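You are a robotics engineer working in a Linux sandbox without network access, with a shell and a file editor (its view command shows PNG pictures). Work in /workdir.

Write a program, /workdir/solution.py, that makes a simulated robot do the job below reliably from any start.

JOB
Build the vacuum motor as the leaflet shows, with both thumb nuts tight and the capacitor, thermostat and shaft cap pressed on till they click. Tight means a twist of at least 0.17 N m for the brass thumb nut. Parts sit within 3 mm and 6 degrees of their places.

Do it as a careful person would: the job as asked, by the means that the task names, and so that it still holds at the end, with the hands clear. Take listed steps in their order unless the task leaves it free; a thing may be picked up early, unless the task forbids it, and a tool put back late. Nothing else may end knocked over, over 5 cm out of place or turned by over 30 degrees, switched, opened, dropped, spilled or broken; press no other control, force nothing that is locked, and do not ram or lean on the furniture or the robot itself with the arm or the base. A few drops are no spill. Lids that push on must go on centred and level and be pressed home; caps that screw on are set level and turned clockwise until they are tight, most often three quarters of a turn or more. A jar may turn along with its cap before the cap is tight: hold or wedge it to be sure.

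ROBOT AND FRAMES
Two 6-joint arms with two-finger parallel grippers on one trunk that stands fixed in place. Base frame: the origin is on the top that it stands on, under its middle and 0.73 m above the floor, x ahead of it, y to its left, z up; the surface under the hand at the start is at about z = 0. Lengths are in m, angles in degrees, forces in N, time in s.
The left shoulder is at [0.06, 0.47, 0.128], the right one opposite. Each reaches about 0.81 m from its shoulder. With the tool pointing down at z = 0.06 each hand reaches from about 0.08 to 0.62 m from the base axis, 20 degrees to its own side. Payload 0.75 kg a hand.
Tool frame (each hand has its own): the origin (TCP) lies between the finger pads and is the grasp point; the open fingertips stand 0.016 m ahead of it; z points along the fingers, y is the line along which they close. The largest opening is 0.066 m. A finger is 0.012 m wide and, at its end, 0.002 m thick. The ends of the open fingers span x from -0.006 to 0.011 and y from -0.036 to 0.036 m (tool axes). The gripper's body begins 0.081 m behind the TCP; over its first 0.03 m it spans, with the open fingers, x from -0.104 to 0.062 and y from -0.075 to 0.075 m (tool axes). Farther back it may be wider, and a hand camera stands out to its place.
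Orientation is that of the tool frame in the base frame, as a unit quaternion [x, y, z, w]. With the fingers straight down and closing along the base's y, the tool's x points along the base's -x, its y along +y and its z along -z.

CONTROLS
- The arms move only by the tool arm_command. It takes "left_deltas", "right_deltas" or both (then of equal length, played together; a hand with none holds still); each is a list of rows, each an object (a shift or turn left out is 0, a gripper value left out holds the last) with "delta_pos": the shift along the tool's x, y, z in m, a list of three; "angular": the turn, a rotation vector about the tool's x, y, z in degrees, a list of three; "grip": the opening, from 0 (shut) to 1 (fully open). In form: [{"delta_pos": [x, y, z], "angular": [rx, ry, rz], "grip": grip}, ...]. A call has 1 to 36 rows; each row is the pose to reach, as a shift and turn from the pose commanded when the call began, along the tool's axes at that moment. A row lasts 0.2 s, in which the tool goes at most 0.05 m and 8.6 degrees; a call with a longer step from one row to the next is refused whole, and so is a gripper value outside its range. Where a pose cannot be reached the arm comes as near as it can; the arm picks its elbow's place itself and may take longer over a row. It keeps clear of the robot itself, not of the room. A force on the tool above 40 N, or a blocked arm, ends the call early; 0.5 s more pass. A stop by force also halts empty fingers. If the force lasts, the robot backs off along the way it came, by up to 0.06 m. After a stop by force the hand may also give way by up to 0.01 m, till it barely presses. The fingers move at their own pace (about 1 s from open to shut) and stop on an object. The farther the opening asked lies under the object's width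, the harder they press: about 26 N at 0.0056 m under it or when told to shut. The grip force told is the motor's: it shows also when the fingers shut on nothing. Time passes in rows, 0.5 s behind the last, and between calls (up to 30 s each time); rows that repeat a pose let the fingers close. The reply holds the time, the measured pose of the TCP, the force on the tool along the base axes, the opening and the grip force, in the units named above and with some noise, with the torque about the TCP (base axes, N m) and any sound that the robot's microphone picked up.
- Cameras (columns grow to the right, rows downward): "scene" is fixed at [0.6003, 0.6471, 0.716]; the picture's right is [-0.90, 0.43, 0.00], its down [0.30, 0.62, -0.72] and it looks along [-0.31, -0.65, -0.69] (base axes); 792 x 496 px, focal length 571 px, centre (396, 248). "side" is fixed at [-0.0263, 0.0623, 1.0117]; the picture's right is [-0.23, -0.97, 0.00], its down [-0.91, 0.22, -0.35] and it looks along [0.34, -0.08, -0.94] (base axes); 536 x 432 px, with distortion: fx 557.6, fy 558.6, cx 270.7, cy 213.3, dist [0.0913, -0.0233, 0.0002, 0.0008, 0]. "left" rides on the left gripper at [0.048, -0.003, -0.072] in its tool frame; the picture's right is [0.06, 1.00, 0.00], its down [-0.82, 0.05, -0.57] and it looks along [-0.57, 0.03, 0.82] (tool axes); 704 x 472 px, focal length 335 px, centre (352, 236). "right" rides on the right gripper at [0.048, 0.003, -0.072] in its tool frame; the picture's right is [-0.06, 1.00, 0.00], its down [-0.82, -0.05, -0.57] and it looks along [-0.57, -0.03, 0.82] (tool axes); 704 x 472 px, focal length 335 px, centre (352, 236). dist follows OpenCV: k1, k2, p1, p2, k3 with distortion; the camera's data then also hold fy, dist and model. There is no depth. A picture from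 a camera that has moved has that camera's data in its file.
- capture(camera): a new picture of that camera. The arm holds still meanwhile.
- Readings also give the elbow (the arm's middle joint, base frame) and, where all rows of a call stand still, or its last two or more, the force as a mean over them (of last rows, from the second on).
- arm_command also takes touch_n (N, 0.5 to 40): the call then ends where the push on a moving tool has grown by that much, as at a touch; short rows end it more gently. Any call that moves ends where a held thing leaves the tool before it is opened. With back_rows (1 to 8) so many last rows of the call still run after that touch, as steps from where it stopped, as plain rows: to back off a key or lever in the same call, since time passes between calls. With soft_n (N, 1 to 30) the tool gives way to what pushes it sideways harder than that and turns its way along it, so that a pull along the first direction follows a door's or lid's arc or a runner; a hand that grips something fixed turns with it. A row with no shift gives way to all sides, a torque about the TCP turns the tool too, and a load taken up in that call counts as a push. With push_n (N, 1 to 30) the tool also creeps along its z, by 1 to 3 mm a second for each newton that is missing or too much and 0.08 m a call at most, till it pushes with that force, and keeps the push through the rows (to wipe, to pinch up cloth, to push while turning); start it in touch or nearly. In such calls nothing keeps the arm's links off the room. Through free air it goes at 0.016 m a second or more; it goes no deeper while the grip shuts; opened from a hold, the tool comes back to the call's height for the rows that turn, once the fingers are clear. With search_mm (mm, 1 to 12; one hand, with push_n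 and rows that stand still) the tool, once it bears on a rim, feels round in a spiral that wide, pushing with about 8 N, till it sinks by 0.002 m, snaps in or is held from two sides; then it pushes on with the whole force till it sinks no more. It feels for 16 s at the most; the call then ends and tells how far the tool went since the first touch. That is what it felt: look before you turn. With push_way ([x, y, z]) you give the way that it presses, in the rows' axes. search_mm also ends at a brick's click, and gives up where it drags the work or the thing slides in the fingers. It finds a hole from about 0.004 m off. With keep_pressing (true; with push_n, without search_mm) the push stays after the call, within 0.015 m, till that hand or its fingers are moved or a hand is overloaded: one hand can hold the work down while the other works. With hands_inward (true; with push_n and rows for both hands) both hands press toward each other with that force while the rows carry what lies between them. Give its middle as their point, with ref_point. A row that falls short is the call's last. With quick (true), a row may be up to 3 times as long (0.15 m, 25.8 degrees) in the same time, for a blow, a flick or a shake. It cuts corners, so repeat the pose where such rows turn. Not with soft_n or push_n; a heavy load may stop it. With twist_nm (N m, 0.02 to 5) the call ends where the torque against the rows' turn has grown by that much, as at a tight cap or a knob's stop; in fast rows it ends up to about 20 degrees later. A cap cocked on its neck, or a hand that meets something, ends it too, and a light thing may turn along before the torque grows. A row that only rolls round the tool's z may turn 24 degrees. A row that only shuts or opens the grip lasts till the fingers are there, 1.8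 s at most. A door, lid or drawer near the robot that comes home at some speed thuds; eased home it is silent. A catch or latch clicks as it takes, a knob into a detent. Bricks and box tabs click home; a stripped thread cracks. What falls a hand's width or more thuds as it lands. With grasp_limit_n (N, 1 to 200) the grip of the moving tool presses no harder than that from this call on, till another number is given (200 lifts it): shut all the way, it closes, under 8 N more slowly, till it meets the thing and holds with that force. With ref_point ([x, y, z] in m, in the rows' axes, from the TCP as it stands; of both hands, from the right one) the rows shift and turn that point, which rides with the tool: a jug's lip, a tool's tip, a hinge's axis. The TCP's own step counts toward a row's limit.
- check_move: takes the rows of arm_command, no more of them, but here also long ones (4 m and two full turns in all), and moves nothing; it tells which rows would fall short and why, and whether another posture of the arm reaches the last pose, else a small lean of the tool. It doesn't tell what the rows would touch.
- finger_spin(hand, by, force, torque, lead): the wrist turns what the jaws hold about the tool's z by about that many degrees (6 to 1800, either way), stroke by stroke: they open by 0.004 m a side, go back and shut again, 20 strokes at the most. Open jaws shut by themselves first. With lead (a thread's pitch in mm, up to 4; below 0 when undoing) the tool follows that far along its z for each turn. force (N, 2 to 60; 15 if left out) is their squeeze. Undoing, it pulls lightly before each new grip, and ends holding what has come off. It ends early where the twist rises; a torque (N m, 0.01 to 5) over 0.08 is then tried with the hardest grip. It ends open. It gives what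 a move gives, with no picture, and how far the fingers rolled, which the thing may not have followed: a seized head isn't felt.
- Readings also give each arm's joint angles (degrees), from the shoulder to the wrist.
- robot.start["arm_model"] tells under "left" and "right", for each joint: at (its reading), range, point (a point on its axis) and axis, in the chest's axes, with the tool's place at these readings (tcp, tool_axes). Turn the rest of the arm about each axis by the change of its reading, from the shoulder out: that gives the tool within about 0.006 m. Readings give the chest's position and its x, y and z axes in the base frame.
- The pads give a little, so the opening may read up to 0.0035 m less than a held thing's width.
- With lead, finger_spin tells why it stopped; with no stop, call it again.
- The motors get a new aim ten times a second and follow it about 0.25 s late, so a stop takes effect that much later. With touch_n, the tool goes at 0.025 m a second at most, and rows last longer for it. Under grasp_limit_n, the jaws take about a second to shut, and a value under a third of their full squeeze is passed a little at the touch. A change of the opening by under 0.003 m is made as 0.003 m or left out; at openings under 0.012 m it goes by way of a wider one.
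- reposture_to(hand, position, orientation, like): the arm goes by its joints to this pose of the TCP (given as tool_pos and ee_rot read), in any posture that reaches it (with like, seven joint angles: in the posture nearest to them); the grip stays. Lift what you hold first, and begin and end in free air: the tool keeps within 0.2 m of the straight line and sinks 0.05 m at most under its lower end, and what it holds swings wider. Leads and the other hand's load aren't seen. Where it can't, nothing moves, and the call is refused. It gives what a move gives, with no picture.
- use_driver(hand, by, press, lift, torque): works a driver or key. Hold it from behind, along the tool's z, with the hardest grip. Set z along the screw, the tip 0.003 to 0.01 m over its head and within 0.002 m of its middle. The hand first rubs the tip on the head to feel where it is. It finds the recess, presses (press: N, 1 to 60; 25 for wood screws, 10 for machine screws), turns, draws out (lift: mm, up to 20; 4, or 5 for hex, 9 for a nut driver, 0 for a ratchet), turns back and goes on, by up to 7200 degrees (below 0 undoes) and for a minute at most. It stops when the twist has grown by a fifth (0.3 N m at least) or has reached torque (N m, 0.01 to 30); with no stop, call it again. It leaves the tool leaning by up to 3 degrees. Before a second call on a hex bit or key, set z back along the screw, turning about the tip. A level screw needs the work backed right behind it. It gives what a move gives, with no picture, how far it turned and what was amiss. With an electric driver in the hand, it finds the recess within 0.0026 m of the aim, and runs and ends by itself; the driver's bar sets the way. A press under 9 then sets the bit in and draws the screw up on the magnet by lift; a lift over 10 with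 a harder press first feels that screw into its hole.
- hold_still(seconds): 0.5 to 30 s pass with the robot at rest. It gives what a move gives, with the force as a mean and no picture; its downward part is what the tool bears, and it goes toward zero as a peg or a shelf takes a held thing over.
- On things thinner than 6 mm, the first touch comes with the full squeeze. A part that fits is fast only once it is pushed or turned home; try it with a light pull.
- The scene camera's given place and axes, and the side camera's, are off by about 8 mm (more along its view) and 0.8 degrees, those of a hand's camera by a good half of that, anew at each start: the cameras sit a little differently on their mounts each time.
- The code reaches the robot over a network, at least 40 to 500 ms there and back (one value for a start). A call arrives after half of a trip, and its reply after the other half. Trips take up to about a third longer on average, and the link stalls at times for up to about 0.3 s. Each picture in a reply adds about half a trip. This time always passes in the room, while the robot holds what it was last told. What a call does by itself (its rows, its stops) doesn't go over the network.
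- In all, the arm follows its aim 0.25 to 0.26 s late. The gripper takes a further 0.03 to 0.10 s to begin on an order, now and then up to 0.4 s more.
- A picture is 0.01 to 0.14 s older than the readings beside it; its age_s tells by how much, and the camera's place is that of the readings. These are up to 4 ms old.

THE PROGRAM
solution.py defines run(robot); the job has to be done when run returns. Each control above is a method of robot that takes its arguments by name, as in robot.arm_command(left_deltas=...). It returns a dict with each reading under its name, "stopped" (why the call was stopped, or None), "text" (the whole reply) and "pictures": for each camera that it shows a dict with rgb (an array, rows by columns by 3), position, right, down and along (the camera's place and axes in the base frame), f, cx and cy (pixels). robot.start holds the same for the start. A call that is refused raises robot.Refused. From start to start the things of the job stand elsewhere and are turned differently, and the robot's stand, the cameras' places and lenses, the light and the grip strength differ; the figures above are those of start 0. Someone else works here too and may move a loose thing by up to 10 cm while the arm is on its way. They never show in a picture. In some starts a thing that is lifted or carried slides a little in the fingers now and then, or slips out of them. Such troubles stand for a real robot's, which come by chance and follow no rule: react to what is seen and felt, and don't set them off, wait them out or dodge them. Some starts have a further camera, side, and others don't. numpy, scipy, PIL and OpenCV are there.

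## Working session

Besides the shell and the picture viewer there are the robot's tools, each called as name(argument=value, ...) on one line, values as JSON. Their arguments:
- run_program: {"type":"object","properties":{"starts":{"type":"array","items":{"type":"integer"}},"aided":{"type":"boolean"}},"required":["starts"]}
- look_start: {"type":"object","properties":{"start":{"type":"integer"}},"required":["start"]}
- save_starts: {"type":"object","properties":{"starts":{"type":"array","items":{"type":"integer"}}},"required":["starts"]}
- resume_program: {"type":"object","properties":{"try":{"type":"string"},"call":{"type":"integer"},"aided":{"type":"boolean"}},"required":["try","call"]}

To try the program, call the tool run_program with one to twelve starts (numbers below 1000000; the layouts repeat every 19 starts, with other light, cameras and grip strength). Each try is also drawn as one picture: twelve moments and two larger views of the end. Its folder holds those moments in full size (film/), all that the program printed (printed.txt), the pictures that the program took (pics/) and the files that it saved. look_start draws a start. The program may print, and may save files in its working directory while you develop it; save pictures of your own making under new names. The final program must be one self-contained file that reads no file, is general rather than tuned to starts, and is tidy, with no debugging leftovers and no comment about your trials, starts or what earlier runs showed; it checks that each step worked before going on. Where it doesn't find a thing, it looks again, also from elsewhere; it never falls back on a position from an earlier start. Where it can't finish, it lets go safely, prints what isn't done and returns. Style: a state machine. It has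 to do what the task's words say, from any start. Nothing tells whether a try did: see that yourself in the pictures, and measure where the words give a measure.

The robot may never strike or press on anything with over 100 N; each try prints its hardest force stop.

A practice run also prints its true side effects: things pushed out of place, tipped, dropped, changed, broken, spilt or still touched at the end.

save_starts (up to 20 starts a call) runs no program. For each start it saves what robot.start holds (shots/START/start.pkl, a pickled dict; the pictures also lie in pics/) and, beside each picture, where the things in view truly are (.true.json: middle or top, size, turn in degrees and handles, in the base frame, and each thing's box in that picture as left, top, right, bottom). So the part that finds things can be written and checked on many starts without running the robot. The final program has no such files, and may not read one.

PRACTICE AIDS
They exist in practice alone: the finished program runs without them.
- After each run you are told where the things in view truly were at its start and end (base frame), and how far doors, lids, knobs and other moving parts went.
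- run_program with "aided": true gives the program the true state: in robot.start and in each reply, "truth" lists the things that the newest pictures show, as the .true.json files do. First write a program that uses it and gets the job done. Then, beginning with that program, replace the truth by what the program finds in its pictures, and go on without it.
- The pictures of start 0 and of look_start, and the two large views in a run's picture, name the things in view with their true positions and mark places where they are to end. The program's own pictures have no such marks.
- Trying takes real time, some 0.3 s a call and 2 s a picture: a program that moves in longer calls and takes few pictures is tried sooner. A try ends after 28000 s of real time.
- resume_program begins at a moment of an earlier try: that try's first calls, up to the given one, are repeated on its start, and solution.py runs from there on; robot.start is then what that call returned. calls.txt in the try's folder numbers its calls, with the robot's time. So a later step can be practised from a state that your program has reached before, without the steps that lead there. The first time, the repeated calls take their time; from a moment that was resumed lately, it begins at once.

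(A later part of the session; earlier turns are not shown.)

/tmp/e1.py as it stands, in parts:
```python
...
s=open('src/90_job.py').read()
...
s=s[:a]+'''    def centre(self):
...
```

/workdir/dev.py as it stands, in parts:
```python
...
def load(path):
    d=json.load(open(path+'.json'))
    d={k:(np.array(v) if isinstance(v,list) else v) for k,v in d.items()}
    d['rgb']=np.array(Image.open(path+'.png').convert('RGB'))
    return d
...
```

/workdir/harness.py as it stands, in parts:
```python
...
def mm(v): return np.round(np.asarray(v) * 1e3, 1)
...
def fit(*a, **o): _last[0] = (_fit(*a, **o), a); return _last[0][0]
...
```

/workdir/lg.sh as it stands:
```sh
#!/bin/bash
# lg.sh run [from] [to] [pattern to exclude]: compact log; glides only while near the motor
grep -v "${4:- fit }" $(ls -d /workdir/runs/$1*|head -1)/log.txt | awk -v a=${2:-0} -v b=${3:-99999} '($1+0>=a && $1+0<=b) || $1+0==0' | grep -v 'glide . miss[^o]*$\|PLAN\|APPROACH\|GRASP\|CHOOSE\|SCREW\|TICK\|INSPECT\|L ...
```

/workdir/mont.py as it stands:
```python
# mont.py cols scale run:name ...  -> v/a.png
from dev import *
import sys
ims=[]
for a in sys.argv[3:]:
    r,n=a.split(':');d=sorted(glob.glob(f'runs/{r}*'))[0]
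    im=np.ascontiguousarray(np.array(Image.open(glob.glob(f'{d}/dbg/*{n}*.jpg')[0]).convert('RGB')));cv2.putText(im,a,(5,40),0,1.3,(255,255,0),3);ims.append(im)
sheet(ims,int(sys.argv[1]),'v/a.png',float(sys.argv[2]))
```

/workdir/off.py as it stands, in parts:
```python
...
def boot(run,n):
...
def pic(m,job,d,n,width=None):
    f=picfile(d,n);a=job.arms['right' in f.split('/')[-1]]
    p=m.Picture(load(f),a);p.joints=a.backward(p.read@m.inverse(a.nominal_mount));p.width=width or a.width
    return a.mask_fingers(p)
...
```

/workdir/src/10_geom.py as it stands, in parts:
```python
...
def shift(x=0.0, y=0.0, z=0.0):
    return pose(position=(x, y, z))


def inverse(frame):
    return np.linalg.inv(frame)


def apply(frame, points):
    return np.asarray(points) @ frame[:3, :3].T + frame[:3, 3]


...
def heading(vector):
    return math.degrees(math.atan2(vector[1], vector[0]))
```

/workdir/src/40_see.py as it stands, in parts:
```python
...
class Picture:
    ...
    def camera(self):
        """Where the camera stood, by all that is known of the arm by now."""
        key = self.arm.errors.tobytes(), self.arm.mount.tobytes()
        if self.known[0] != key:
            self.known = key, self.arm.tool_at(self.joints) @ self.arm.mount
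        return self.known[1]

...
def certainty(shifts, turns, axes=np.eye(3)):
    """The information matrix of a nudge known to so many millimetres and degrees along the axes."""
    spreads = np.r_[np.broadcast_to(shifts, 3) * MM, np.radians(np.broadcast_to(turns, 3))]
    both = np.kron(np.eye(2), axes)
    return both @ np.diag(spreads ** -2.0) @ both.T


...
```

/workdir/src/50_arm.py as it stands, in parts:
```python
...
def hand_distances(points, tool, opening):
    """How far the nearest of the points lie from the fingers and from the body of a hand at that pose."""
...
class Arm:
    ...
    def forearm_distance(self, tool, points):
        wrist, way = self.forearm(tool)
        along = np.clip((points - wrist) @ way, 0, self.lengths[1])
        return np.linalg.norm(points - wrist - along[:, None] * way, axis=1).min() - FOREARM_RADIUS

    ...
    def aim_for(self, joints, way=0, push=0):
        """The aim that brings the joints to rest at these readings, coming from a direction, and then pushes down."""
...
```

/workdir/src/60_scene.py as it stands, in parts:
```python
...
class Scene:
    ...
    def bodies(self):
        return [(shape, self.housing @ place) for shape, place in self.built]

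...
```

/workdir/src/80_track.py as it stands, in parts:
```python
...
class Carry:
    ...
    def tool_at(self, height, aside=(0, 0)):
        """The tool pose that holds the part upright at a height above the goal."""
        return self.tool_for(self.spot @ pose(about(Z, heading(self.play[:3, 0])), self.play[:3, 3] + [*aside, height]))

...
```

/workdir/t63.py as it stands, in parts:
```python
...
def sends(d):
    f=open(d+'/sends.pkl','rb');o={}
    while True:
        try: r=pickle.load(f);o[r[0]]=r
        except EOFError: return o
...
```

```bash
cd /workdir; W=150 ./lg.sh 044_start41 220 226 NOTHING; python3 mont.py 2 0.65 044_start41:0222_l 044_start41:0222_r 044_start41:0225_l 044_start41:0225_r
```

```text
0 0s SURVEY thermostat cpu2 12:31 66MB
220 416s INSERT steel spacer cpu72 12:41 193MB
222 416s fit l n1 0.63 shown 0.67 d [0. -0. 0.1]
222 416s fit l n1 0.64 shown 0.67 d [0. -0. 0.1]
222 416s CHECK held [0.6 0.3 0.2] [0.5 1.1 -0.] w14.7 
222 416s fit l n5 0.18 shown 0.15 d [-1. -0.7 -0.6]
222 416s fit l n5 0.65 shown 0.13 d [7.3 -8.5 -5.]
222 416s fit l n5 0.42 shown 0.13 d [9.6 -8.7 -2.4]
222 416s fit l n5 0.55 shown 0.13 d [-0. -9.4 -7.5]
222 416s fit l n5 0.43 shown 0.15 d [18.7 -2.9 3.2]
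222 416s fit r n5 0.12 shown 0.68 d [-0.6 0.8 -1.2]
222 416s fit r n5 0.60 shown 0.71 d [14. 4.3 2.4]
222 416s fit r n1 0.42 shown 1.00 d [-0.3 -0.1 2.7]
222 416s fit r n1 0.46 shown 1.00 d [-7.9 -2.4 2.]
222 416s WIDE right [-6.8 1.8 1.] [0.7 1.6 -0.5]
222 416s WATCH [6.5 -2.1 15.4] [-1. -1.6 0.8] play [0.2 0.1 -0.] [-0. 0. -0.1] held [0.6 0.3 0.2] [0.5 1.1 -0.]
223 420s off [-0.6 -0.1 8.] [-0.3 0.3 1.1] F[7.1, -7.9, 2.0] w14.7 
225 420s fit l n1 0.66 shown 0.67 d [-0. -0. 0.1]
225 420s fit l n1 0.66 shown 0.67 d [-0. -0. 0.1]
225 420s CHECK held [0.7 0.3 0.1] [0.4 1.2 0.] w14.7 
225 420s fit l n5 0.26 shown 0.20 d [4.3 0.3 0.5]
225 420s fit l n5 0.65 shown 0.15 d [5.7 -5.8 -1.9]
225 420s fit l n5 0.45 shown 0.15 d [8.1 -2.9 -0.]
225 420s fit l n5 0.59 shown 0.14 d [0.6 -1.9 -8.3]
225 420s fit l n5 0.26 shown 0.16 d [16.3 -3.3 2.7]
225 420s fit r n5 0.14 shown 0.67 d [-0.5 2.1 -2.5]
225 420s fit r n5 0.67 shown 0.71 d [16.5 5.4 1.8]
225 420s fit r n1 0.44 shown 1.00 d [-0.3 0.2 4.8]
225 420s fit r n1 0.57 shown 1.00 d [4.4 1.2 3.1]
225 420s WIDE right [-10.2 0.2 3.9] [0.7 2.1 2.7]
225 420s WATCH [9.3 -1.6 5.3] [-1.1 -2.1 -0.7] play [0.4 0.2 0.] [0. 0. -0.3] held [0. 0.3 0.1] [0.4 0.9 0.9]
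226 425s off [-0.4 -1. 4.8] [0.1 -0.1 -0.9] F[0.5, 1.0, -6.9] w14.7 
```

View /workdir/v/a.png

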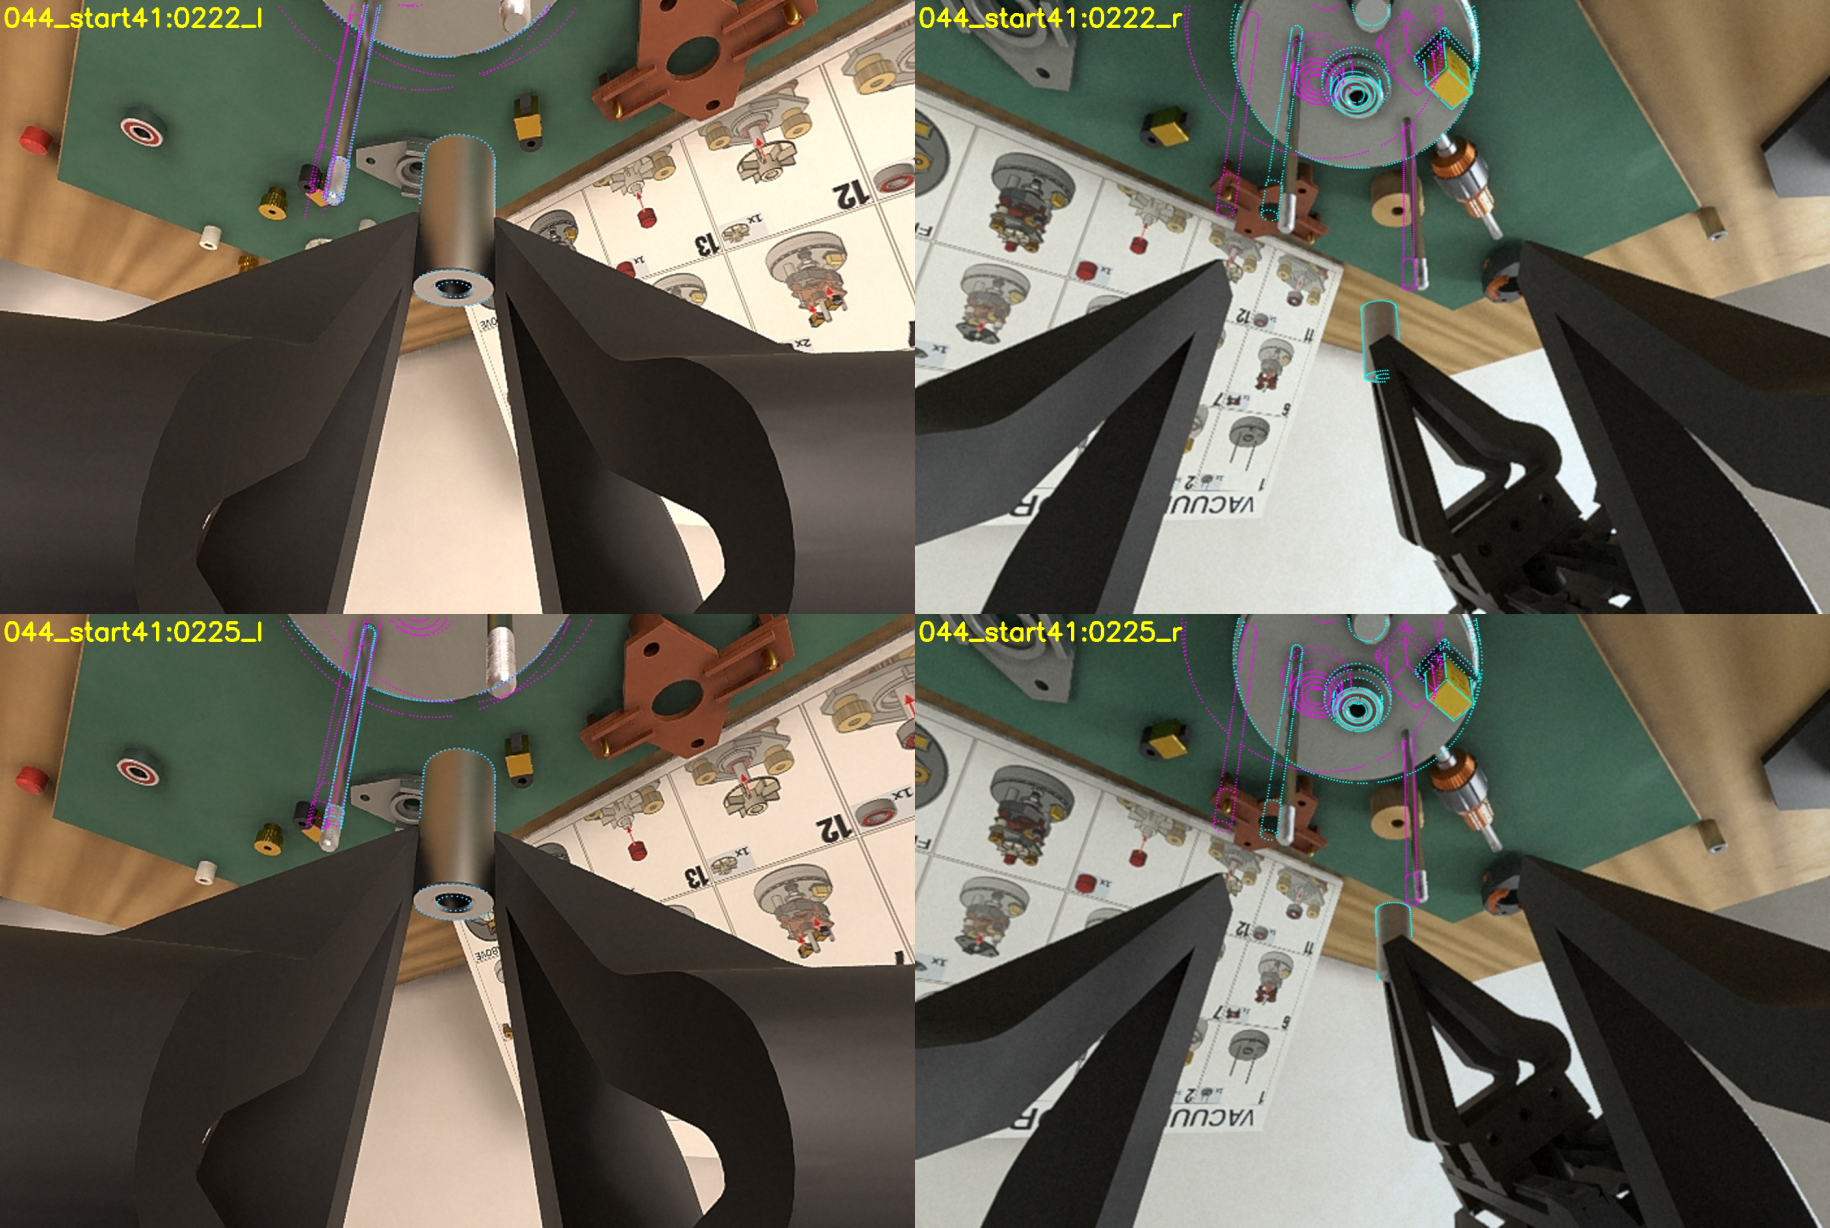

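```bash
cd /workdir; cat > t75.py <<'E'
"housing pose in each picture of a call range, with the arm errors of a given snapshot: RUN snap lo hi"
from off import *
run,n,lo,hi=sys.argv[1],*map(int,sys.argv[2:5])
m,job,d=boot(run,n);m.LOG=lambda *a:None;sc=job.scene
caps=[int(l.split()[0]) for l in open(d+'/calls.txt') if 'capture' in l and lo<=int(l.split()[0])<=hi]
print('scene',sc.place.round(1))
for c in caps:
    p=pic(m,job,d,c,.03);best=None
    for dx,dy in ((0,0),(0,.015),(0,-.015),(.015,0),(-.015,0)):
        tc=m.inverse(p.camera);f=m.fit(p,sc.built,tc@m.shift(dx,dy)@sc.housing,m.certainty((10,10,2),(.7,.7,5),tc[:3,:3]),slide=30,tries=12)
        if best is None or f.score>best.score: best=f
    H=p.camera@best.frame
    if best.shown>.1: print(c,p.arm.name,f'{best.score:.2f} {best.shown:.2f}',m.mm(H[:3,3]),round(m.heading(H[:3,0]),1))
E
ls runs/044_start41/snap | sort -n | head -40 | xargs; python3 t75.py 044_start41 110 60 226
```

```text
0.pkl 58.pkl 62.pkl 69.pkl 77.pkl 81.pkl 88.pkl 91.pkl 102.pkl 103.pkl 105.pkl 108.pkl 110.pkl 116.pkl 123.pkl 131.pkl 135.pkl 142.pkl 145.pkl 166.pkl 167.pkl 170.pkl 173.pkl 175.pkl 179.pkl 186.pkl 190.pkl 197.pkl 198.pkl 201.pkl 203.pkl 210.pkl 217.pkl 220.pkl 227.pkl 255.pkl 258.pkl 267.pkl 270.pkl 300.pkl
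scene [322.9  91.8 -89.9]
60 left 0.61 0.80 [319.3  94.6   8.8] -90.8
62 left 0.64 0.79 [320.4  93.8   9.4] -90.3
69 left 0.46 0.99 [319.8  94.8   9.7] -90.8
79 left 0.76 0.16 [322.9  88.7  11.8] -88.7
81 left 0.72 0.12 [322.2  89.7  12.4] -88.5
88 left 0.17 0.16 [312.2  89.8  11.6] -90.0
92 left 0.69 0.65 [323.3  91.3  11.9] -90.4
93 right 0.67 0.95 [322.2  92.   12.1] -89.4
95 left 0.70 0.64 [323.7  91.3  12.2] -90.2
96 right 0.67 0.95 [322.5  92.3  11.9] -89.5
109 left 0.74 0.65 [323.5  91.1  11.9] -90.1
110 right 0.66 0.95 [322.6  91.8  12.3] -89.5
126 left 0.29 0.24 [316.9  93.4  11.1] -89.9
133 left 0.80 0.17 [320.5  90.   12.2] -88.7
135 left 0.78 0.16 [318.   90.1  13. ] -89.9
142 left 0.53 0.16 [325.2  89.3  10.5] -89.9
146 left 0.68 0.66 [323.2  91.   11.8] -90.0
147 right 0.73 0.87 [322.3  92.8  12.2] -90.0
149 left 0.69 0.66 [323.1  90.9  11.8] -89.9
150 right 0.72 0.87 [322.4  92.7  12.1] -89.9
163 left 0.69 0.66 [323.1  90.8  11.8] -89.9
164 right 0.73 0.87 [322.4  92.4  12.3] -89.8
174 left 0.74 0.67 [323.2  91.   11.8] -89.9
175 right 0.72 0.87 [322.3  92.4  12.3] -89.9
191 left 0.55 0.50 [322.   91.8  12.1] -90.0
192 right 0.70 0.96 [323.4  92.3  11.6] -90.1
194 left 0.49 0.39 [322.1  91.5  12.2] -90.1
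195 right 0.68 0.96 [323.3  92.2  11.7] -89.9
202 left 0.62 0.50 [322.1  91.5  12.2] -89.9
203 right 0.67 0.96 [323.5  92.1  11.6] -90.3
221 left 0.68 0.19 [316.8 114.   11.9] -87.6
222 right 0.64 0.72 [316.7 112.7  12.5] -88.4
224 left 0.68 0.23 [317.  113.5  11.6] -87.6
225 right 0.65 0.72 [316.6 113.1  12.2] -87.8
```

```bash
cd /workdir; cat t63.py; cat > t76.py <<'E'
"clearance from the motor along each send: RUN lo hi"
from t63 import *
import sys
run,lo,hi=sys.argv[1],int(sys.argv[2]),int(sys.argv[3])
d=sorted(glob.glob(f'runs/{run}*'))[0]
n=max(k for k in (int(f.split('/')[-1][:-4]) for f in glob.glob(d+'/snap/*.pkl')) if k<=lo)
m,job,d=boot(run,n);sc=job.scene
motor=np.vstack([m.apply(f,s.cloud) for s,f in sc.bodies()])
f=open(d+'/sends.pkl','rb')
while True:
    try: s=pickle.load(f)
    except EOFError: break
    if lo<=s[0]<=hi:
        a=job.arms[s[1]=='right'];q0,a0,aims,q1=s[2:6]
        path=[x-(a.aim_for(x)-x) for x in aims]
        fine=np.vstack([np.linspace(u,v,4)[1:] for u,v in zip([q0]+path,path)])
        D=np.array([np.r_[m.hand_distances(motor,a.tool_at(q),.066),a.forearm_distance(a.tool_at(q),motor)] for q in fine])
        print(s[0],s[1],len(aims),'from',m.mm(a.tool_at(q0)[:3,3]),'to',m.mm(a.tool_at(q1)[:3,3]),'min',m.mm(D.min(0)),'at',D.argmin(0)//3,'F',s[7],'miss',(q1-path[-1]).round(1))
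E
python3 t76.py 044_start41 198 221
```

```text
from off import *
import pickle
def sends(d):
    f=open(d+'/sends.pkl','rb');o={}
    while True:
        try: r=pickle.load(f);o[r[0]]=r
        except EOFError: return o
def snap_before(run,n):
    d=sorted(glob.glob(f'runs/{run}*'))[0]
    return max(k for k in (int(f.split('/')[-1][:-4]) for f in glob.glob(d+'/snap/*.pkl')) if k<n)
if __name__=='__main__':
  for run,n in (('042_start22',634),('042_start23',473),('042_start20',152),('042_start32',200)):
    m,job,d=boot(run,snap_before(run,n));S=sends(d)
    a=job.move.arm;q=S[n][5] if n in S else a.joints_for(m.shift(z=job.move.source.rise)@job.move.start@job.move.grasp.frame)
    t=a.tool_at(q);elbow=a.shoulder+a.lengths[0]*(m.about(m.Z,q[0])@m.about(m.Y,q[1]+a.bend))[:,2];wrist=t[:3,3]-a.lengths[2]*t[:3,2]
    print(run,n,a.name,'q',q,'tool',m.mm(t[:3,3]),'z',t[:3,2],'elbow',m.mm(elbow),'wrist',m.mm(wrist),'housing',m.mm(job.scene.housing[:3,3]),'lean',job.move.grasp.lean,a.lengths)
    motor=np.vstack([m.apply(f,s.cloud) for s,f in job.scene.bodies()])
    for name,(p,r) in dict(fore=(elbow,wrist),hand=(wrist,t[:3,3])).items():
        u=m.unit(r-p);s=np.clip((motor-p)@u,0,np.linalg.norm(r-p));dd=np.linalg.norm(motor-p-s[:,None]*u,axis=1);k=dd.argmin();print('  ',name,m.mm(dd[k]),'at',m.mm(s[k]),m.mm(motor[k]))
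    print('   clearance',m.mm(job.scene.clearance(t,.03,job.scene.obstacles([job.thing]))))
198 left 3 from [330.3  91.7  81.5] to [330.3  91.6  81.5] min [-3.1 21.5 63.7] at [0 0 1] F [-12.8, 12.9, -1.4] miss [ 0.1 -1.   0.3 -0.  -0.2 -0. ]
199 left 1 from [330.3  91.6  81.5] to [330.3  91.6  81.6] min [-2.6 21.9 68.4] at [0 0 0] F [-0.7, 0.8, -1.8] miss [ 0.1  0.   0.  -0.2  0.   0. ]
200 left 1 from [330.3  91.6  81.6] to [330.5  91.3  81.5] min [-2.6 21.9 68.4] at [0 0 0] F [5.2, -4.8, 0.5] miss [ 0.   0.  -0.1 -0.1 -0.1  0. ]
201 left 4 from [330.5  91.3  81.5] to [329.8  91.3 104.3] min [-2.5 21.1 70.7] at [2 0 0] F [0.4, 0.1, -6.4] miss [-0.   0.9  0.6  0.1 -0.3  0.1]
204 right 16 from [285.1   8.9 147.2] to [ 251.2 -419.9  250.8] min [ 40.   40.  188.4] at [0 0 0] F [4.4, 2.7, 3.3] miss [-0.   0.5 -0.6  0.4 -0.2 -0. ]
205 left 7 from [330.1  91.4 104.4] to [326.  128.7 146.1] min [-3.  28.2 83.4] at [0 0 0] F [14.6, -18.0, -1.0] miss [-1.1  1.  -0.6 -0.3 -0.6  0.4]
207 left 52 from [326.  128.7 146.1] to [165.5 228.8 102.1] min [ 19.5  40.  125.5] at [4 0 0] F [0.2, -1.4, 4.5] miss [-0.1 -0.7 -0.7 -0.6  0.1  0.3]
209 left 4 from [166.5 228.6 101.4] to [198.1 256.   80.4] min [ 40.   40.  177.8] at [0 0 2] F [0.9, -9.8, -2.1] miss [-0.2  0.6 -0.9 -0.5  0.3  0.2]
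211 left 4 from [198.1 255.8  80.1] to [197.3 255.5  58. ] min [ 40.   40.  170.4] at [0 0 2] F [0.8, 0.0, 3.3] miss [ 0.3 -0.3 -0.6 -0.5 -0.1  0.4]
212 left 4 from [197.3 255.5  58. ] to [197.2 254.9  42.5] min [ 40.   40.  166.1] at [0 0 2] F [0.9, -0.8, 3.2] miss [ 0.1 -0.4 -0.7 -0.5  0.1  0.6]
213 left 3 from [197.2 254.9  42.5] to [197.8 254.8  34.2] min [ 40.   40.  161.8] at [0 0 1] F [-0.6, -2.0, 5.0] miss [-0.2 -0.4 -0.7 -0.3 -0.   0.1]
214 left 1 from [197.8 254.8  34.2] to [197.7 254.8  34. ] min [ 40.   40.  164.1] at [0 0 0] F [0.8, -2.9, -0.8] miss [-0.   0.1 -0.2 -0.2 -0.2  0.2]
215 left 1 from [197.7 254.8  34. ] to [197.7 254.8  34. ] min [ 40.   40.  164.1] at [0 0 0] F [0.0, -3.2, 0.2] miss [-0.   0.1 -0.2 -0.2 -0.2  0.2]
216 left 8 from [197.7 254.8  34. ] to [197.6 256.4  69.4] min [ 40.   40.  164.7] at [0 0 0] F [0.3, 1.0, -7.5] miss [-0.1  0.7  0.3  0.1 -0.2 -0.6]
218 left 34 from [197.9 256.6  69.8] to [319.7 132.5 234.6] min [ 40.   40.  174.4] at [0 0 0] F [-0.1, -1.2, 4.7] miss [-0.2 -0.4 -0.8 -0.   0.2  0.1]
219 left 2 from [319.7 132.5 234.6] to [320.2 133.1 221.9] min [ 30.5  40.  200.1] at [0 0 0] F [0.4, -2.3, 3.8] miss [-0.2 -0.6 -0.4  0.1 -0.2  0.5]
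220 right 19 from [ 251.2 -419.9  250.8] to [255.5  58.9 237.8] min [ 40.   40.  236.9] at [ 0  0 17] F [-4.0, -12.6, -4.5] miss [-0.1 -0.7  0.1  0.4  0.  -0.3]
```

```bash
cd /workdir; W=160 ./lg.sh 044_start31 107 135; grep -a "stroke\|CENTRE\|TIGHTEN" runs/044_start37/log.txt | grep stroke | cut -c1-200
```

```text
0 0s SURVEY thermostat cpu2 12:32 66MB
107 200s SHOWS r True 0.54 shown 1.00 [0.4 -0.1 0.1] [0.2 -0. 0.]
107 200s move left lean 50 20.0 cost 3.9 [100. 144. 0.]
113 218s seen capacitor q1.61 lead 0.72 n0 at [268. 357.1 18.5] moved [0.1 -0.1 -0.4] 1deg tilt 90 mark 0.12
118 227s gripped miss [-0.4 0.4 -0.7] w18.9
120 230s CHECK held [-0.2 0.1 0.1] [1.3 0.7 0.1] w18.9 
120 230s PUT_DOWN capacitor cpu69 12:39 182MB
123 243s CHECK held [-0.1 -3.2 -0.6] [-2.4 0.5 -0.2] w18.9 SLID
128 251s move left lean 10 20.0 cost 1.5 goal
133 263s TROUBLE the part is not where it was
133 263s RECOVER capacitor cpu71 12:40 163MB
648 1279s    stroke sw99 297 tips[-0.9 -0.8 -0.3] w20.7 tw 5 4 7
657 1296s    stroke sw99 594 tips[-0.8 -0.3  1. ] w20.7 tw 6 2 3
666 1314s    stroke sw102 900 tips[-0.6  0.4  1.5] w20.7 tw 5 4 -0
675 1331s    stroke sw108 1224 tips[-1.  -0.1  3.2] w20.7 tw 4 3 1
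687 1352s    stroke sw99 1521 tips[-0.4  0.   0.8] w20.7 tw 1 7 -0
710 1384s    stroke sw105 1836 tips[-0.5  0.5  2. ] w20.7 tw 5 4 5 0 2 1 2 2 1 3 3 5 2 3 2 3 5
740 1424s    stroke sw111 2169 tips[-0.9  0.2  3.8] w20.7 tw 3 2 1 3 -1 5 4 7 5 6 5 6 3 3 3 4 2 9 2 4 4 7 3 4
752 1440s    stroke sw96 2238 tips[ 0.4 -1.  -0.3] w20.4 tw 1 5 7 12 14
767 1458s    stroke sw99 2238 tips[ 0.3 -0.1 -0.1] w20.4 tw 0 11 10 14 17 21 23 26 30 31 32
824 1557s    stroke sw72 72 tips[ 0.7 -1.2  2.2] w20.4 tw 20
840 1576s    stroke sw72 108 tips[ 0.6 -0.6  2.6] w20.4 tw 1 4 3 5 3 4 8 4 2 4 15 25
856 1595s    stroke sw69 144 tips[ 0.6 -0.   2.7] w20.4 tw 2 5 1 2 2 2 4 3 0 3 7 20
875 1617s    stroke sw66 180 tips[ 0.9 -0.4  0.7] w20.4 tw 1 3 4 3 6 4 2 3 3 4 -1 20
884 1633s    stroke sw69 387 tips[0.1 0.1 1.1] w20.7 tw 6 2 3
893 1649s    stroke sw63 576 tips[-0.4  0.6  1.3] w20.7 tw 6 8 4
902 1664s    stroke sw63 765 tips[-0.3 -0.   1.1] w20.7 tw 4 3 4
911 1680s    stroke sw63 954 tips[-0.1 -0.1  1.5] w20.7 tw 8 3 1
920 1696s    stroke sw63 1143 tips[-0.3  0.3  1.4] w20.7 tw 4 5 2
929 1711s    stroke sw63 1332 tips[ 0.  -0.   3.1] w20.7 tw 4 3 4
941 1730s    stroke sw60 1512 tips[-0.2  0.4 -0.7] w20.7 tw 0 4 3
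954 1749s    stroke sw60 1692 tips[-0.4  0.3  0.3] w20.4 tw 9 3 0 4 5 1 6
975 1778s    stroke sw60 1872 tips[-0.7  0.8  0.1] w20.4 tw -1 5 8 7 1 7 1 4 5 7 2 5 1 6 5
983 1788s    stroke sw60 1920 tips[-0.4  0.  -1.1] w20.7 tw 2 3 4 18
999 1807s    stroke sw63 1956 tips[-0.2  0.2 -0.7] w20.4 tw 4 6 3 5 3 1 6 3 8 5 5 27
1015 1826s    stroke sw63 1992 tips[-0.1  0.2 -0.4] w20.4 tw 2 5 2 1 3 5 5 5 5 6 4 23
1031 1846s    stroke sw63 2028 tips[ 0.3 -0.2 -0.9] w20.4 tw 3 2 5 1 9 4 2 5 6 7 13 26
```

```bash
cd /workdir; for r in 25 28 30 31 33 34 38 40 46 48; do echo "== $r"; grep -a "stroke" runs/044_start$r/log.txt | awk '{n=NF; if ($0 ~ /stroke/) print}' | python3 -c "
import sys,re
L=[l.split('stroke')[1].strip() for l in sys.stdin];prev=0;out=[]
for i,l in enumerate(L):
    t=int(l.split()[1]);nxt=int(L[i+1].split()[1]) if i+1<len(L) else 0
    if t-prev<=36 and t>prev : print('  ',re.sub(' +',' ',l)[:110])
    prev=t
"; done
```

```text
== 25
   sw69 2223 tips[-1.6 0.8 -0. ] w20.5 tw 13 10 12 14 18 22 20 25 21 31 28 30
== 28
   sw105 2180 tips[-1.3 1.6 0.1] w20.6 tw 7 15 19 16 15 18 23 19 18 17 13 8
   sw57 2201 tips[ 0.3 1. -1.7] w20.6 tw 10 14
   sw63 2237 tips[ 0.4 -0.4 -0.7] w20.6 tw 15 18 14 19 17 12 11 10 18 18 20 24
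== 30
   sw102 2207 tips[0.2 0.5 1.1] w20.5 tw 17 18 24 21 22 23 21 18 12 11 5 0
   sw102 2243 tips[-1.2 2.8 1.4] w20.2 tw 6 2 11 12 22 20 24 26 20 6 10 13
   sw102 2306 tips[-1.5 -0.6 0.7] w20.5 tw 18 19 14 11 16 13 4 3 11 14 27 26
   sw90 2342 tips[-0.2 -0.3 -2.4] w20.5 tw 22 28 18 21 16 11 10 10 6 12 18 24
== 31
   sw33 2472 tips[-0.2 -1. -1.4] w21.0 tw 7 11 17
   sw36 2508 tips[-0.3 -1.6 -0.6] w20.4 tw 10 16 12 13 16 17 18 0 9 14 23 23
   sw108 2232 tips[1.4 0. 2.5] w21.0 tw 13 17 18 18 18 27 29 24 29 28 28 26
== 33
   sw102 2303 tips[ 0.5 -1.6 3.3] w20.5 tw 8 11 12 11 11 13 14 17 16 12 17 22
== 34
   sw105 2341 tips[-2. -0.4 1.2] w20.7 tw 3 13 16 20 23 21 17 21 25 24 24 24
   sw102 2243 tips[ 0. -0.7 2.5] w20.7 tw 11 16 17 18 20 19 14 12 6 5 8 18
   sw102 2279 tips[ 0.6 -0. 3. ] w20.7 tw 16 17 26 26 25 26 20 20 19 15 13 1
== 38
   sw102 2261 tips[-2. 1.3 -0.3] w20.3 tw 18 18 25 24 20 16 15 12 10 7 13 10
   sw99 2297 tips[-0.9 0.6 -1.8] w20.6 tw 11 18 18 22 21 18 15 14 16 9 13 6
   sw96 2333 tips[-3. 4.1 -0.1] w20.3 tw -5 12 13 20 23 22 23 23 23 9 7 13
   sw99 2290 tips[-1.9 -0.4 0.9] w20.6 tw 17 19 20 15 22 20 27 28 27 21 20 10
   sw102 2326 tips[-2.4 -0.7 1.6] w20.6 tw 16 12 2 6 11 14 18 21 22 23 23 12
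== 40
   sw114 2219 tips[-0.1 1.4 3.3] w20.2 tw 23 23 27 30 32 26 20 16 15 12 17 29
   sw69 2217 tips[0. 0.2 3. ] w20.5 tw 7 9 9 10 11 11 16 15 20 19 23 28
== 46
   sw99 2213 tips[-0.2 0.9 -0.9] w20.7 tw 9 12 15 21 18 21 26 27 28 21 22 18
== 48
   sw96 2237 tips[-0.3 -0.8 0.2] w20.5 tw 16 17 19 21 18 14 13 8 10 18 17 26
   sw108 2256 tips[1.1 0.9 0.5] w20.5 tw 6 12 13 10 15 17 10 14 16 17 23 22
   sw105 2292 tips[1.3 1. 1.5] w20.8 tw 8 21 20 20 25 23 29 23 19 17 13 9
```

```bash
cd /workdir; cat > t77.py <<'E'
from t63 import *
run,lo,hi=sys.argv[1],int(sys.argv[2]),int(sys.argv[3])
d=sorted(glob.glob(f'runs/{run}*'))[0];S=sends(d);np.set_printoptions(precision=1,suppress=True,linewidth=200)
for n in range(lo,hi+1):
    if n in S: s=S[n];print(n,s[1][0],len(s[4]),'aim',s[4][-1],'q',s[5],'F',s[7],'M',s[8])
E
python3 t77.py 044_start37 818 860 | cut -c1-170; python3 t77.py 044_start37 876 885 | cut -c1-170;  python3 t77.py 044_start37 976 1000 | cut -c1-170
```

```text
818 l 1 aim [-58.3  23.5  62.7   0.6  87.6   1. ] q [-58.2  24.5  63.4   0.7  87.4   0.9] F [3.3, -6.8, 4.3] M [0.18, 0.19, -0.02]
820 l 5 aim [-58.3  27.5  58.    0.5  94.    1. ] q [-58.3  27.7  58.7   0.7  93.7   0.9] F [-7.2, 10.8, -3.4] M [-0.2, -0.07, -0.01]
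821 l 1 aim [-58.3  26.7  58.2   0.6  93.8   1. ] q [-58.3  27.8  58.1   0.7  94.2   0.9] F [-5.1, 7.1, -4.4] M [-0.24, -0.1, 0.0]
823 l 3 aim [-58.3  26.7  58.2   0.6  93.8  -6. ] q [-58.3  27.7  58.2   0.8  94.1  -5.9] F [0.1, -0.8, 0.2] M [0.09, 0.18, 0.0]
824 l 5 aim [-58.3  26.7  58.2   0.6  93.8  66. ] q [-58.4  27.7  58.3   0.5  94.2  65.1] F [-0.3, -0.1, 2.3] M [-0.31, -0.07, 0.2]
825 l 1 aim [-58.4  26.6  57.7   0.5  94.3  65.2] q [-58.4  27.7  58.3   0.5  94.2  65. ] F [-2.8, 6.0, -5.5] M [-0.42, -0.11, 0.01]
826 l 1 aim [-58.4  26.6  57.7   0.5  94.3  65.2] q [-58.3  27.8  58.1   0.4  94.6  65. ] F [-5.0, 9.7, -5.6] M [-0.18, -0.18, 0.01]
828 l 5 aim [-58.4  26.6  57.7   0.5  94.3  15. ] q [-58.3  27.9  57.8   0.7  94.4  15. ] F [0.9, 1.4, 0.1] M [-0.18, -0.1, 0.0]
829 l 2 aim [-58.4  26.6  57.7   0.5  94.3  18. ] q [-58.3  27.9  57.9   0.7  94.4  17.4] F [-1.3, 2.4, -0.3] M [-0.28, -0.05, 0.01]
830 l 2 aim [-58.4  26.6  57.7   0.5  94.3  21. ] q [-58.3  27.9  57.9   0.7  94.4  20.7] F [1.2, -1.6, -0.7] M [-0.02, 0.1, 0.04]
831 l 2 aim [-58.4  26.6  57.7   0.5  94.3  24. ] q [-58.3  27.9  58.    0.7  94.3  23.4] F [6.7, -8.7, 3.8] M [0.21, 0.24, 0.03]
832 l 2 aim [-58.4  26.6  57.7   0.5  94.3  27. ] q [-58.3  27.9  57.9   0.5  94.4  26.4] F [4.1, -5.8, -0.6] M [0.03, 0.15, 0.05]
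833 l 2 aim [-58.4  26.6  57.7   0.5  94.3  30. ] q [-58.3  27.9  57.9   0.7  94.4  29.5] F [-1.3, 2.6, 0.0] M [-0.18, -0.03, 0.03]
834 l 2 aim [-58.4  26.6  57.7   0.5  94.3  33. ] q [-58.3  27.9  57.9   0.7  94.4  32.4] F [-2.0, 3.1, 0.0] M [-0.19, 0.05, 0.04]
835 l 2 aim [-58.4  26.6  57.7   0.5  94.3  36. ] q [-58.3  28.   57.8   0.7  94.5  35.6] F [1.6, -0.7, 0.5] M [-0.02, 0.05, 0.08]
836 l 2 aim [-58.4  26.6  57.7   0.5  94.3  39. ] q [-58.4  27.9  57.9   0.7  94.5  38.4] F [-0.9, 2.0, -0.1] M [-0.17, -0.07, 0.04]
837 l 2 aim [-58.4  26.6  57.7   0.5  94.3  42. ] q [-58.3  27.9  57.8   0.7  94.6  41.6] F [0.1, 0.7, 0.3] M [-0.09, 0.07, 0.02]
838 l 2 aim [-58.4  26.6  57.7   0.5  94.3  45. ] q [-58.4  27.9  57.8   0.7  94.6  44.2] F [1.2, -0.6, -0.1] M [-0.02, 0.08, 0.04]
839 l 2 aim [-58.4  26.6  57.7   0.5  94.3  48. ] q [-58.4  27.8  58.    0.7  94.4  46.7] F [1.3, -1.4, 0.9] M [-0.05, 0.16, 0.15]
840 l 2 aim [-58.4  26.6  57.7   0.5  94.3  51. ] q [-58.4  27.9  57.9   0.7  94.6  49. ] F [2.9, -4.6, 1.3] M [0.01, 0.34, 0.25]
841 l 1 aim [-58.4  26.8  57.4   0.7  94.7  49.1] q [-58.3  27.9  58.    0.6  94.5  49.5] F [-5.4, 8.9, -3.9] M [-0.26, -0.11, -0.04]
842 l 1 aim [-58.4  26.8  57.4   0.7  94.7  49.1] q [-58.3  27.9  57.9   0.6  94.8  49.4] F [-5.9, 9.1, -5.2] M [-0.17, -0.19, -0.02]
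844 l 4 aim [-58.4  26.8  57.4   0.7  94.7  13.5] q [-58.3  28.   57.7   0.7  94.8  13.7] F [0.4, -0.4, 0.3] M [-0.06, 0.08, -0.06]
845 l 2 aim [-58.4  26.8  57.4   0.7  94.7  16.5] q [-58.3  28.   57.7   0.7  94.8  16. ] F [1.2, 0.5, 0.4] M [-0.06, 0.01, 0.02]
846 l 2 aim [-58.4  26.8  57.4   0.7  94.7  19.5] q [-58.3  27.9  57.9   0.7  94.6  19.2] F [1.7, -0.8, -0.2] M [0.02, 0.08, 0.05]
847 l 2 aim [-58.4  26.8  57.4   0.7  94.7  22.5] q [-58.3  27.8  57.9   0.7  94.5  22. ] F [-5.0, 7.7, -1.1] M [-0.19, -0.1, 0.01]
848 l 2 aim [-58.4  26.8  57.4   0.7  94.7  25.5] q [-58.3  27.9  57.8   0.7  94.7  24.9] F [-4.8, 7.4, -1.4] M [-0.26, -0.1, 0.02]
849 l 2 aim [-58.4  26.8  57.4   0.7  94.7  28.5] q [-58.3  27.9  57.8   0.7  94.6  28.1] F [1.6, -1.3, 1.0] M [0.02, 0.02, 0.02]
850 l 2 aim [-58.4  26.8  57.4   0.7  94.7  31.5] q [-58.3  27.9  57.9   0.7  94.6  31. ] F [0.8, -1.1, -0.1] M [-0.02, -0.02, 0.02]
851 l 2 aim [-58.4  26.8  57.4   0.7  94.7  34.5] q [-58.3  28.   57.7   0.7  94.7  34. ] F [-4.7, 8.3, -0.7] M [-0.22, -0.11, 0.04]
852 l 2 aim [-58.4  26.8  57.4   0.7  94.7  37.5] q [-58.3  27.9  57.8   0.7  94.7  36.9] F [-4.1, 6.5, -1.3] M [-0.26, -0.13, 0.03]
853 l 2 aim [-58.4  26.8  57.4   0.7  94.7  40.5] q [-58.4  27.9  57.8   0.9  94.7  39.9] F [-4.4, 7.1, -0.7] M [-0.23, -0.16, 0.0]
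854 l 2 aim [-58.4  26.8  57.4   0.7  94.7  43.5] q [-58.3  28.   57.7   0.7  94.8  42.8] F [-4.8, 6.8, 0.0] M [-0.24, -0.15, 0.03]
855 l 2 aim [-58.4  26.8  57.4   0.7  94.7  46.5] q [-58.4  28.   57.7   0.9  94.8  45.9] F [-3.8, 8.0, -0.4] M [-0.21, -0.15, 0.07]
856 l 2 aim [-58.4  26.8  57.4   0.7  94.7  49.5] q [-58.4  28.   57.7   0.8  94.8  48. ] F [-4.1, 6.6, 0.1] M [-0.35, 0.02, 0.2]
857 l 1 aim [-58.4  26.9  57.2   0.7  94.9  48.1] q [-58.4  28.   57.7   0.8  94.8  47.8] F [-4.6, 9.2, -2.9] M [-0.39, -0.15, 0.06]
858 l 1 aim [-58.4  26.9  57.2   0.7  94.9  48.1] q [-58.3  27.9  57.7   0.8  95.   47.8] F [-5.6, 8.5, -3.8] M [-0.12, -0.17, 0.0]
860 l 4 aim [-58.2  25.7  58.9   0.4  93.5  48. ] q [-58.3  27.8  58.4   0.6  93.8  47.8] F [8.8, -15.0, 4.8] M [0.15, 0.16, 0.01]
876 l 1 aim [-58.4  26.6  58.2   0.7  93.9  46.6] q [-58.4  27.7  58.5   0.7  93.9  46.5] F [2.9, -3.6, 0.6] M [-0.06, 0.08, -0.02]
877 l 1 aim [-58.4  26.6  58.2   0.7  93.9  46.6] q [-58.3  27.7  58.5   0.7  94.   46.4] F [-6.1, 8.5, -5.5] M [-0.17, -0.16, 0.0]
879 l 5 aim [-58.4  26.6  58.2   0.7  93.9  -3. ] q [-58.3  27.8  58.3   0.7  94.3  -2.9] F [-3.9, 8.8, -1.1] M [-0.27, -0.09, -0.04]
880 l 5 aim [-58.4  26.6  58.2   0.7  93.9  66. ] q [-58.3  27.7  58.4   0.7  94.1  65.6] F [1.9, -2.6, 2.6] M [0.13, -0.01, 0.06]
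881 l 6 aim [-58.4  26.6  58.2   0.7  93.9  -3. ] q [-58.3  27.7  58.4   0.7  94.1  -2.9] F [0.5, 1.6, -0.8] M [-0.03, 0.03, -0.04]
882 l 5 aim [-58.4  26.6  58.2   0.7  93.9  66. ] q [-58.3  27.6  58.6   0.7  93.9  65.5] F [1.5, -3.6, 1.8] M [0.15, 0.03, 0.02]
883 l 6 aim [-58.4  26.6  58.2   0.7  93.9  -3. ] q [-58.3  27.7  58.4   0.7  94.1  -2.9] F [-0.2, 1.0, 0.8] M [-0.05, 0.07, -0.03]
884 l 5 aim [-58.4  26.6  58.2   0.7  93.9  66. ] q [-58.3  27.7  58.4   0.7  94.1  65.6] F [1.1, -2.5, 1.4] M [0.13, 0.05, 0.03]
885 l 1 aim [-58.3  26.6  58.2   0.7  94.1  65.7] q [-58.3  27.8  58.4   0.7  94.1  65.6] F [4.6, -7.8, 4.3] M [0.13, 0.1, -0.01]
976 l 1 aim [-58.3  26.1  59.1   0.8  93.4  59.7] q [-58.2  27.4  59.2   0.7  93.6  59.7] F [3.0, -4.1, 1.0] M [0.15, 0.21, -0.01]
977 l 1 aim [-58.3  26.1  59.1   0.8  93.4  59.7] q [-58.2  27.5  59.    0.7  93.9  59.8] F [-5.7, 8.8, -4.1] M [-0.16, -0.15, 0.0]
979 l 5 aim [-58.3  26.1  59.1   0.8  93.4   0. ] q [-58.2  27.4  59.3   0.5  93.4  -0. ] F [3.6, -6.7, 0.0] M [-0.03, 0.22, -0.05]
980 l 2 aim [-58.3  26.1  59.1   0.8  93.4  12. ] q [-58.3  27.5  59.3   0.5  93.5  11.7] F [2.8, -2.2, -0.1] M [0.06, 0.04, 0.02]
981 l 2 aim [-58.3  26.1  59.1   0.8  93.4  24. ] q [-58.3  27.4  59.3   0.6  93.4  23.8] F [1.7, -1.0, 0.6] M [0.08, -0.02, 0.03]
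982 l 2 aim [-58.3  26.1  59.1   0.8  93.4  36. ] q [-58.3  27.5  59.3   0.6  93.5  35.4] F [2.7, -3.4, 0.6] M [0.14, 0.04, 0.04]
983 l 2 aim [-58.3  26.1  59.1   0.8  93.4  48. ] q [-58.3  27.4  59.4   0.6  93.4  46.6] F [0.9, -2.0, -1.0] M [-0.11, 0.09, 0.18]
984 l 1 aim [-58.3  26.2  59.3   0.7  93.2  46.6] q [-58.3  27.4  59.4   0.6  93.4  46.7] F [1.0, -0.6, 0.6] M [-0.14, -0.02, 0.0]
985 l 1 aim [-58.3  26.2  59.3   0.7  93.2  46.6] q [-58.3  27.4  59.4   0.6  93.4  46.6] F [0.6, 0.4, -2.4] M [-0.2, -0.03, 0.04]
987 l 4 aim [-58.3  26.2  59.3   0.7  93.2  13.5] q [-58.3  27.4  59.2   0.7  93.5  13.4] F [3.0, -3.0, -0.2] M [0.1, 0.02, -0.01]
988 l 2 aim [-58.3  26.2  59.3   0.7  93.2  16.5] q [-58.3  27.4  59.2   0.7  93.5  16.1] F [-2.9, 3.2, 0.2] M [-0.09, -0.07, 0.04]
989 l 2 aim [-58.3  26.2  59.3   0.7  93.2  19.5] q [-58.3  27.4  59.3   0.7  93.4  18.8] F [3.8, -4.5, 1.4] M [0.17, 0.07, 0.06]
990 l 2 aim [-58.3  26.2  59.3   0.7  93.2  22.5] q [-58.3  27.4  59.3   0.7  93.4  22.1] F [-2.7, 4.3, -0.5] M [-0.15, -0.09, 0.03]
991 l 2 aim [-58.3  26.2  59.3   0.7  93.2  25.5] q [-58.3  27.5  59.1   0.7  93.6  24.9] F [3.0, -5.8, 1.8] M [0.17, 0.04, 0.05]
992 l 2 aim [-58.3  26.2  59.3   0.7  93.2  28.5] q [-58.3  27.5  59.1   0.7  93.6  27.9] F [3.4, -6.4, 1.4] M [0.16, 0.09, 0.03]
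993 l 2 aim [-58.3  26.2  59.3   0.7  93.2  31.5] q [-58.3  27.4  59.2   0.6  93.5  30.9] F [3.6, -4.5, 1.2] M [0.11, 0.05, 0.01]
994 l 2 aim [-58.3  26.2  59.3   0.7  93.2  34.5] q [-58.3  27.4  59.2   0.6  93.5  34. ] F [3.3, -5.4, 0.5] M [0.11, 0.09, 0.06]
995 l 2 aim [-58.3  26.2  59.3   0.7  93.2  37.5] q [-58.3  27.4  59.2   0.6  93.5  36.9] F [4.6, -8.6, 4.4] M [0.19, 0.1, 0.03]
996 l 2 aim [-58.3  26.2  59.3   0.7  93.2  40.5] q [-58.3  27.4  59.2   0.8  93.4  40.2] F [5.1, -7.6, 5.4] M [0.15, 0.09, 0.08]
997 l 2 aim [-58.3  26.2  59.3   0.7  93.2  43.5] q [-58.3  27.4  59.3   0.8  93.4  43. ] F [5.6, -8.5, 4.8] M [0.16, 0.1, 0.05]
998 l 2 aim [-58.3  26.2  59.3   0.7  93.2  46.5] q [-58.3  27.4  59.3   0.8  93.4  45.8] F [5.1, -9.0, 4.4] M [0.17, 0.2, 0.05]
999 l 2 aim [-58.3  26.2  59.3   0.7  93.2  49.5] q [-58.3  27.4  59.3   0.8  93.3  47.7] F [5.9, -8.1, 5.6] M [0.14, 0.28, 0.27]
1000 l 1 aim [-58.4  26.1  59.2   0.8  93.2  47.8] q [-58.3  27.4  59.3   0.8  93.4  47.6] F [2.0, -4.4, 0.1] M [-0.08, 0.08, 0.05]
```

```bash
cd /workdir; ls runs/044_start37/dbg | awk -F_ '$1>=805 && $1<=865' | xargs; W=150 ./lg.sh 044_start37 805 828 NOTHING; python3 mont.py 2 0.6 044_start37:0813_r 044_start37:0822_l 044_start37:0827_l 044_start37:0843_l
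```

```text
0809_left.jpg 0809_right.jpg 0812_left.jpg 0812_right.jpg 0819_left.jpg 0822_left.jpg 0827_left.jpg 0843_left.jpg 0859_left.jpg 0862_left.jpg
0 0s SURVEY thermostat cpu2 12:31 66MB
807 1533s INSERT thumb nut cpu238 13:04 210MB
809 1533s fit l n1 0.65 shown 0.65 d [0. -0.1 0.1]
809 1533s fit l n1 0.64 shown 0.64 d [-0.1 -0.2 0.7]
809 1533s CHECK held [-1.5 0.1 1.2] [-0.1 0.3 -0.] w20.4 
809 1533s fit l n16 0.60 shown 0.40 d [-1.3 0.4 0.4]
809 1533s fit l n1 0.56 shown 1.00 d [0.6 -0.1 0.6]
809 1533s fit r n16 0.64 shown 0.99 d [0.2 0.1 -0.5]
809 1533s fit r n1 0.51 shown 1.00 d [0.3 0. 0.9]
809 1533s fit r n1 0.65 shown 1.00 d [0.5 0.7 -0.]
809 1533s WATCH [-0.6 1.8 19.2] [-0. -0.6 0.2] play [-0.1 0.5 0.] [0. 0. 0.3] held [-1.6 0.1 1.4] [-0. 0.2 -0.]
810 1537s off [-0. -0.7 9.5] [0.3 -0.4 0.2] F[0.3, 1.4, 3.0] w20.4 
812 1537s fit l n1 0.63 shown 0.65 d [-0. -0. 0.2]
812 1537s fit l n1 0.63 shown 0.65 d [-0.1 -0. 0.4]
812 1537s CHECK held [-1.6 0. 1.4] [-0.1 0.2 -0.] w20.4 
812 1537s fit l n16 0.55 shown 0.42 d [-0. -0. -0.6]
812 1537s fit l n1 0.49 shown 1.00 d [0. 0.2 -0.8]
812 1537s fit l n16 0.58 shown 0.42 d [-0.1 0.1 -1.7]
812 1537s fit l n1 0.48 shown 1.00 d [0.1 0.1 -0.]
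812 1537s fit r n16 0.66 shown 0.99 d [0.3 0.3 -0.7]
812 1537s fit r n1 0.51 shown 1.00 d [0.1 -0.1 0.4]
812 1537s fit r n1 0.58 shown 1.00 d [0. 0. 0.2]
812 1537s WATCH [0.3 -0.7 9.] [0.2 -0.4 0.2] play [-0.1 0.5 -0.] [0. 0. 0.3] held [-1.6 0. 1.4] [-0.1 0.1 -0.]
813 1542s off [0.4 -0.3 3.8] [-0.2 -0. 0.1] F[1.1, -2.0, 3.4] w20.4 
814 1543s off [0.4 0.1 -0.7] [-0.1 -0.1 0.1] F[8.5, -14.6, 4.4] w20.4 
815 1544s shove off [0.3 -0.1 -3.7] [-0.1 -0.1 0.1] F[8.7, -12.0, 3.0] w20.4 
816 1546s off [-0.1 0.1 -6.5] [-0. 0.1 0.1] F[5.4, -8.5, 6.8] w20.4 
816 1546s CENTRE thumb nut cpu242 13:04 210MB
819 1549s fit l n16 0.58 shown 0.42 d [0.2 0.2 -0.7]
819 1549s fit l n1 0.00 shown 0.00 d [0. 0. 0.]
820 1552s off [-5.9 -0.5 -10.6] [-0.3 5.1 0.1] F[-7.2, 10.8, -3.4] w28.5 
822 1552s fit l n16 0.61 shown 0.57 d [-0.2 0.1 -0.2]
822 1552s fit l n1 0.00 shown 0.00 d [0. 0. 0.]
824 1557s stroke sw72 72 tips[0.7 -1.2 2.2] w20.4 tw 20
824 1557s CENTRE thumb nut cpu243 13:05 210MB
827 1559s fit l n16 0.61 shown 0.58 d [0.2 -0.1 -0.1]
827 1559s fit l n1 0.00 shown 0.00 d [0. 0. 0.]
827 1559s TIGHTEN thumb nut cpu244 13:05 210MBTraceback (most recent call last):
  File "/workdir/mont.py", line 7, in <module>
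    im=np.ascontiguousarray(np.array(Image.open(glob.glob(f'{d}/dbg/*{n}*.jpg')[0]).convert('RGB')));cv2.putText(im,a,(5,40),0,1.3,(255,255,0),3);ims.append(im)
                                                ~~~~~~~~~~~~~~~~~~~~~~~~~~~~~~~^^^
IndexError: list index out of range
```

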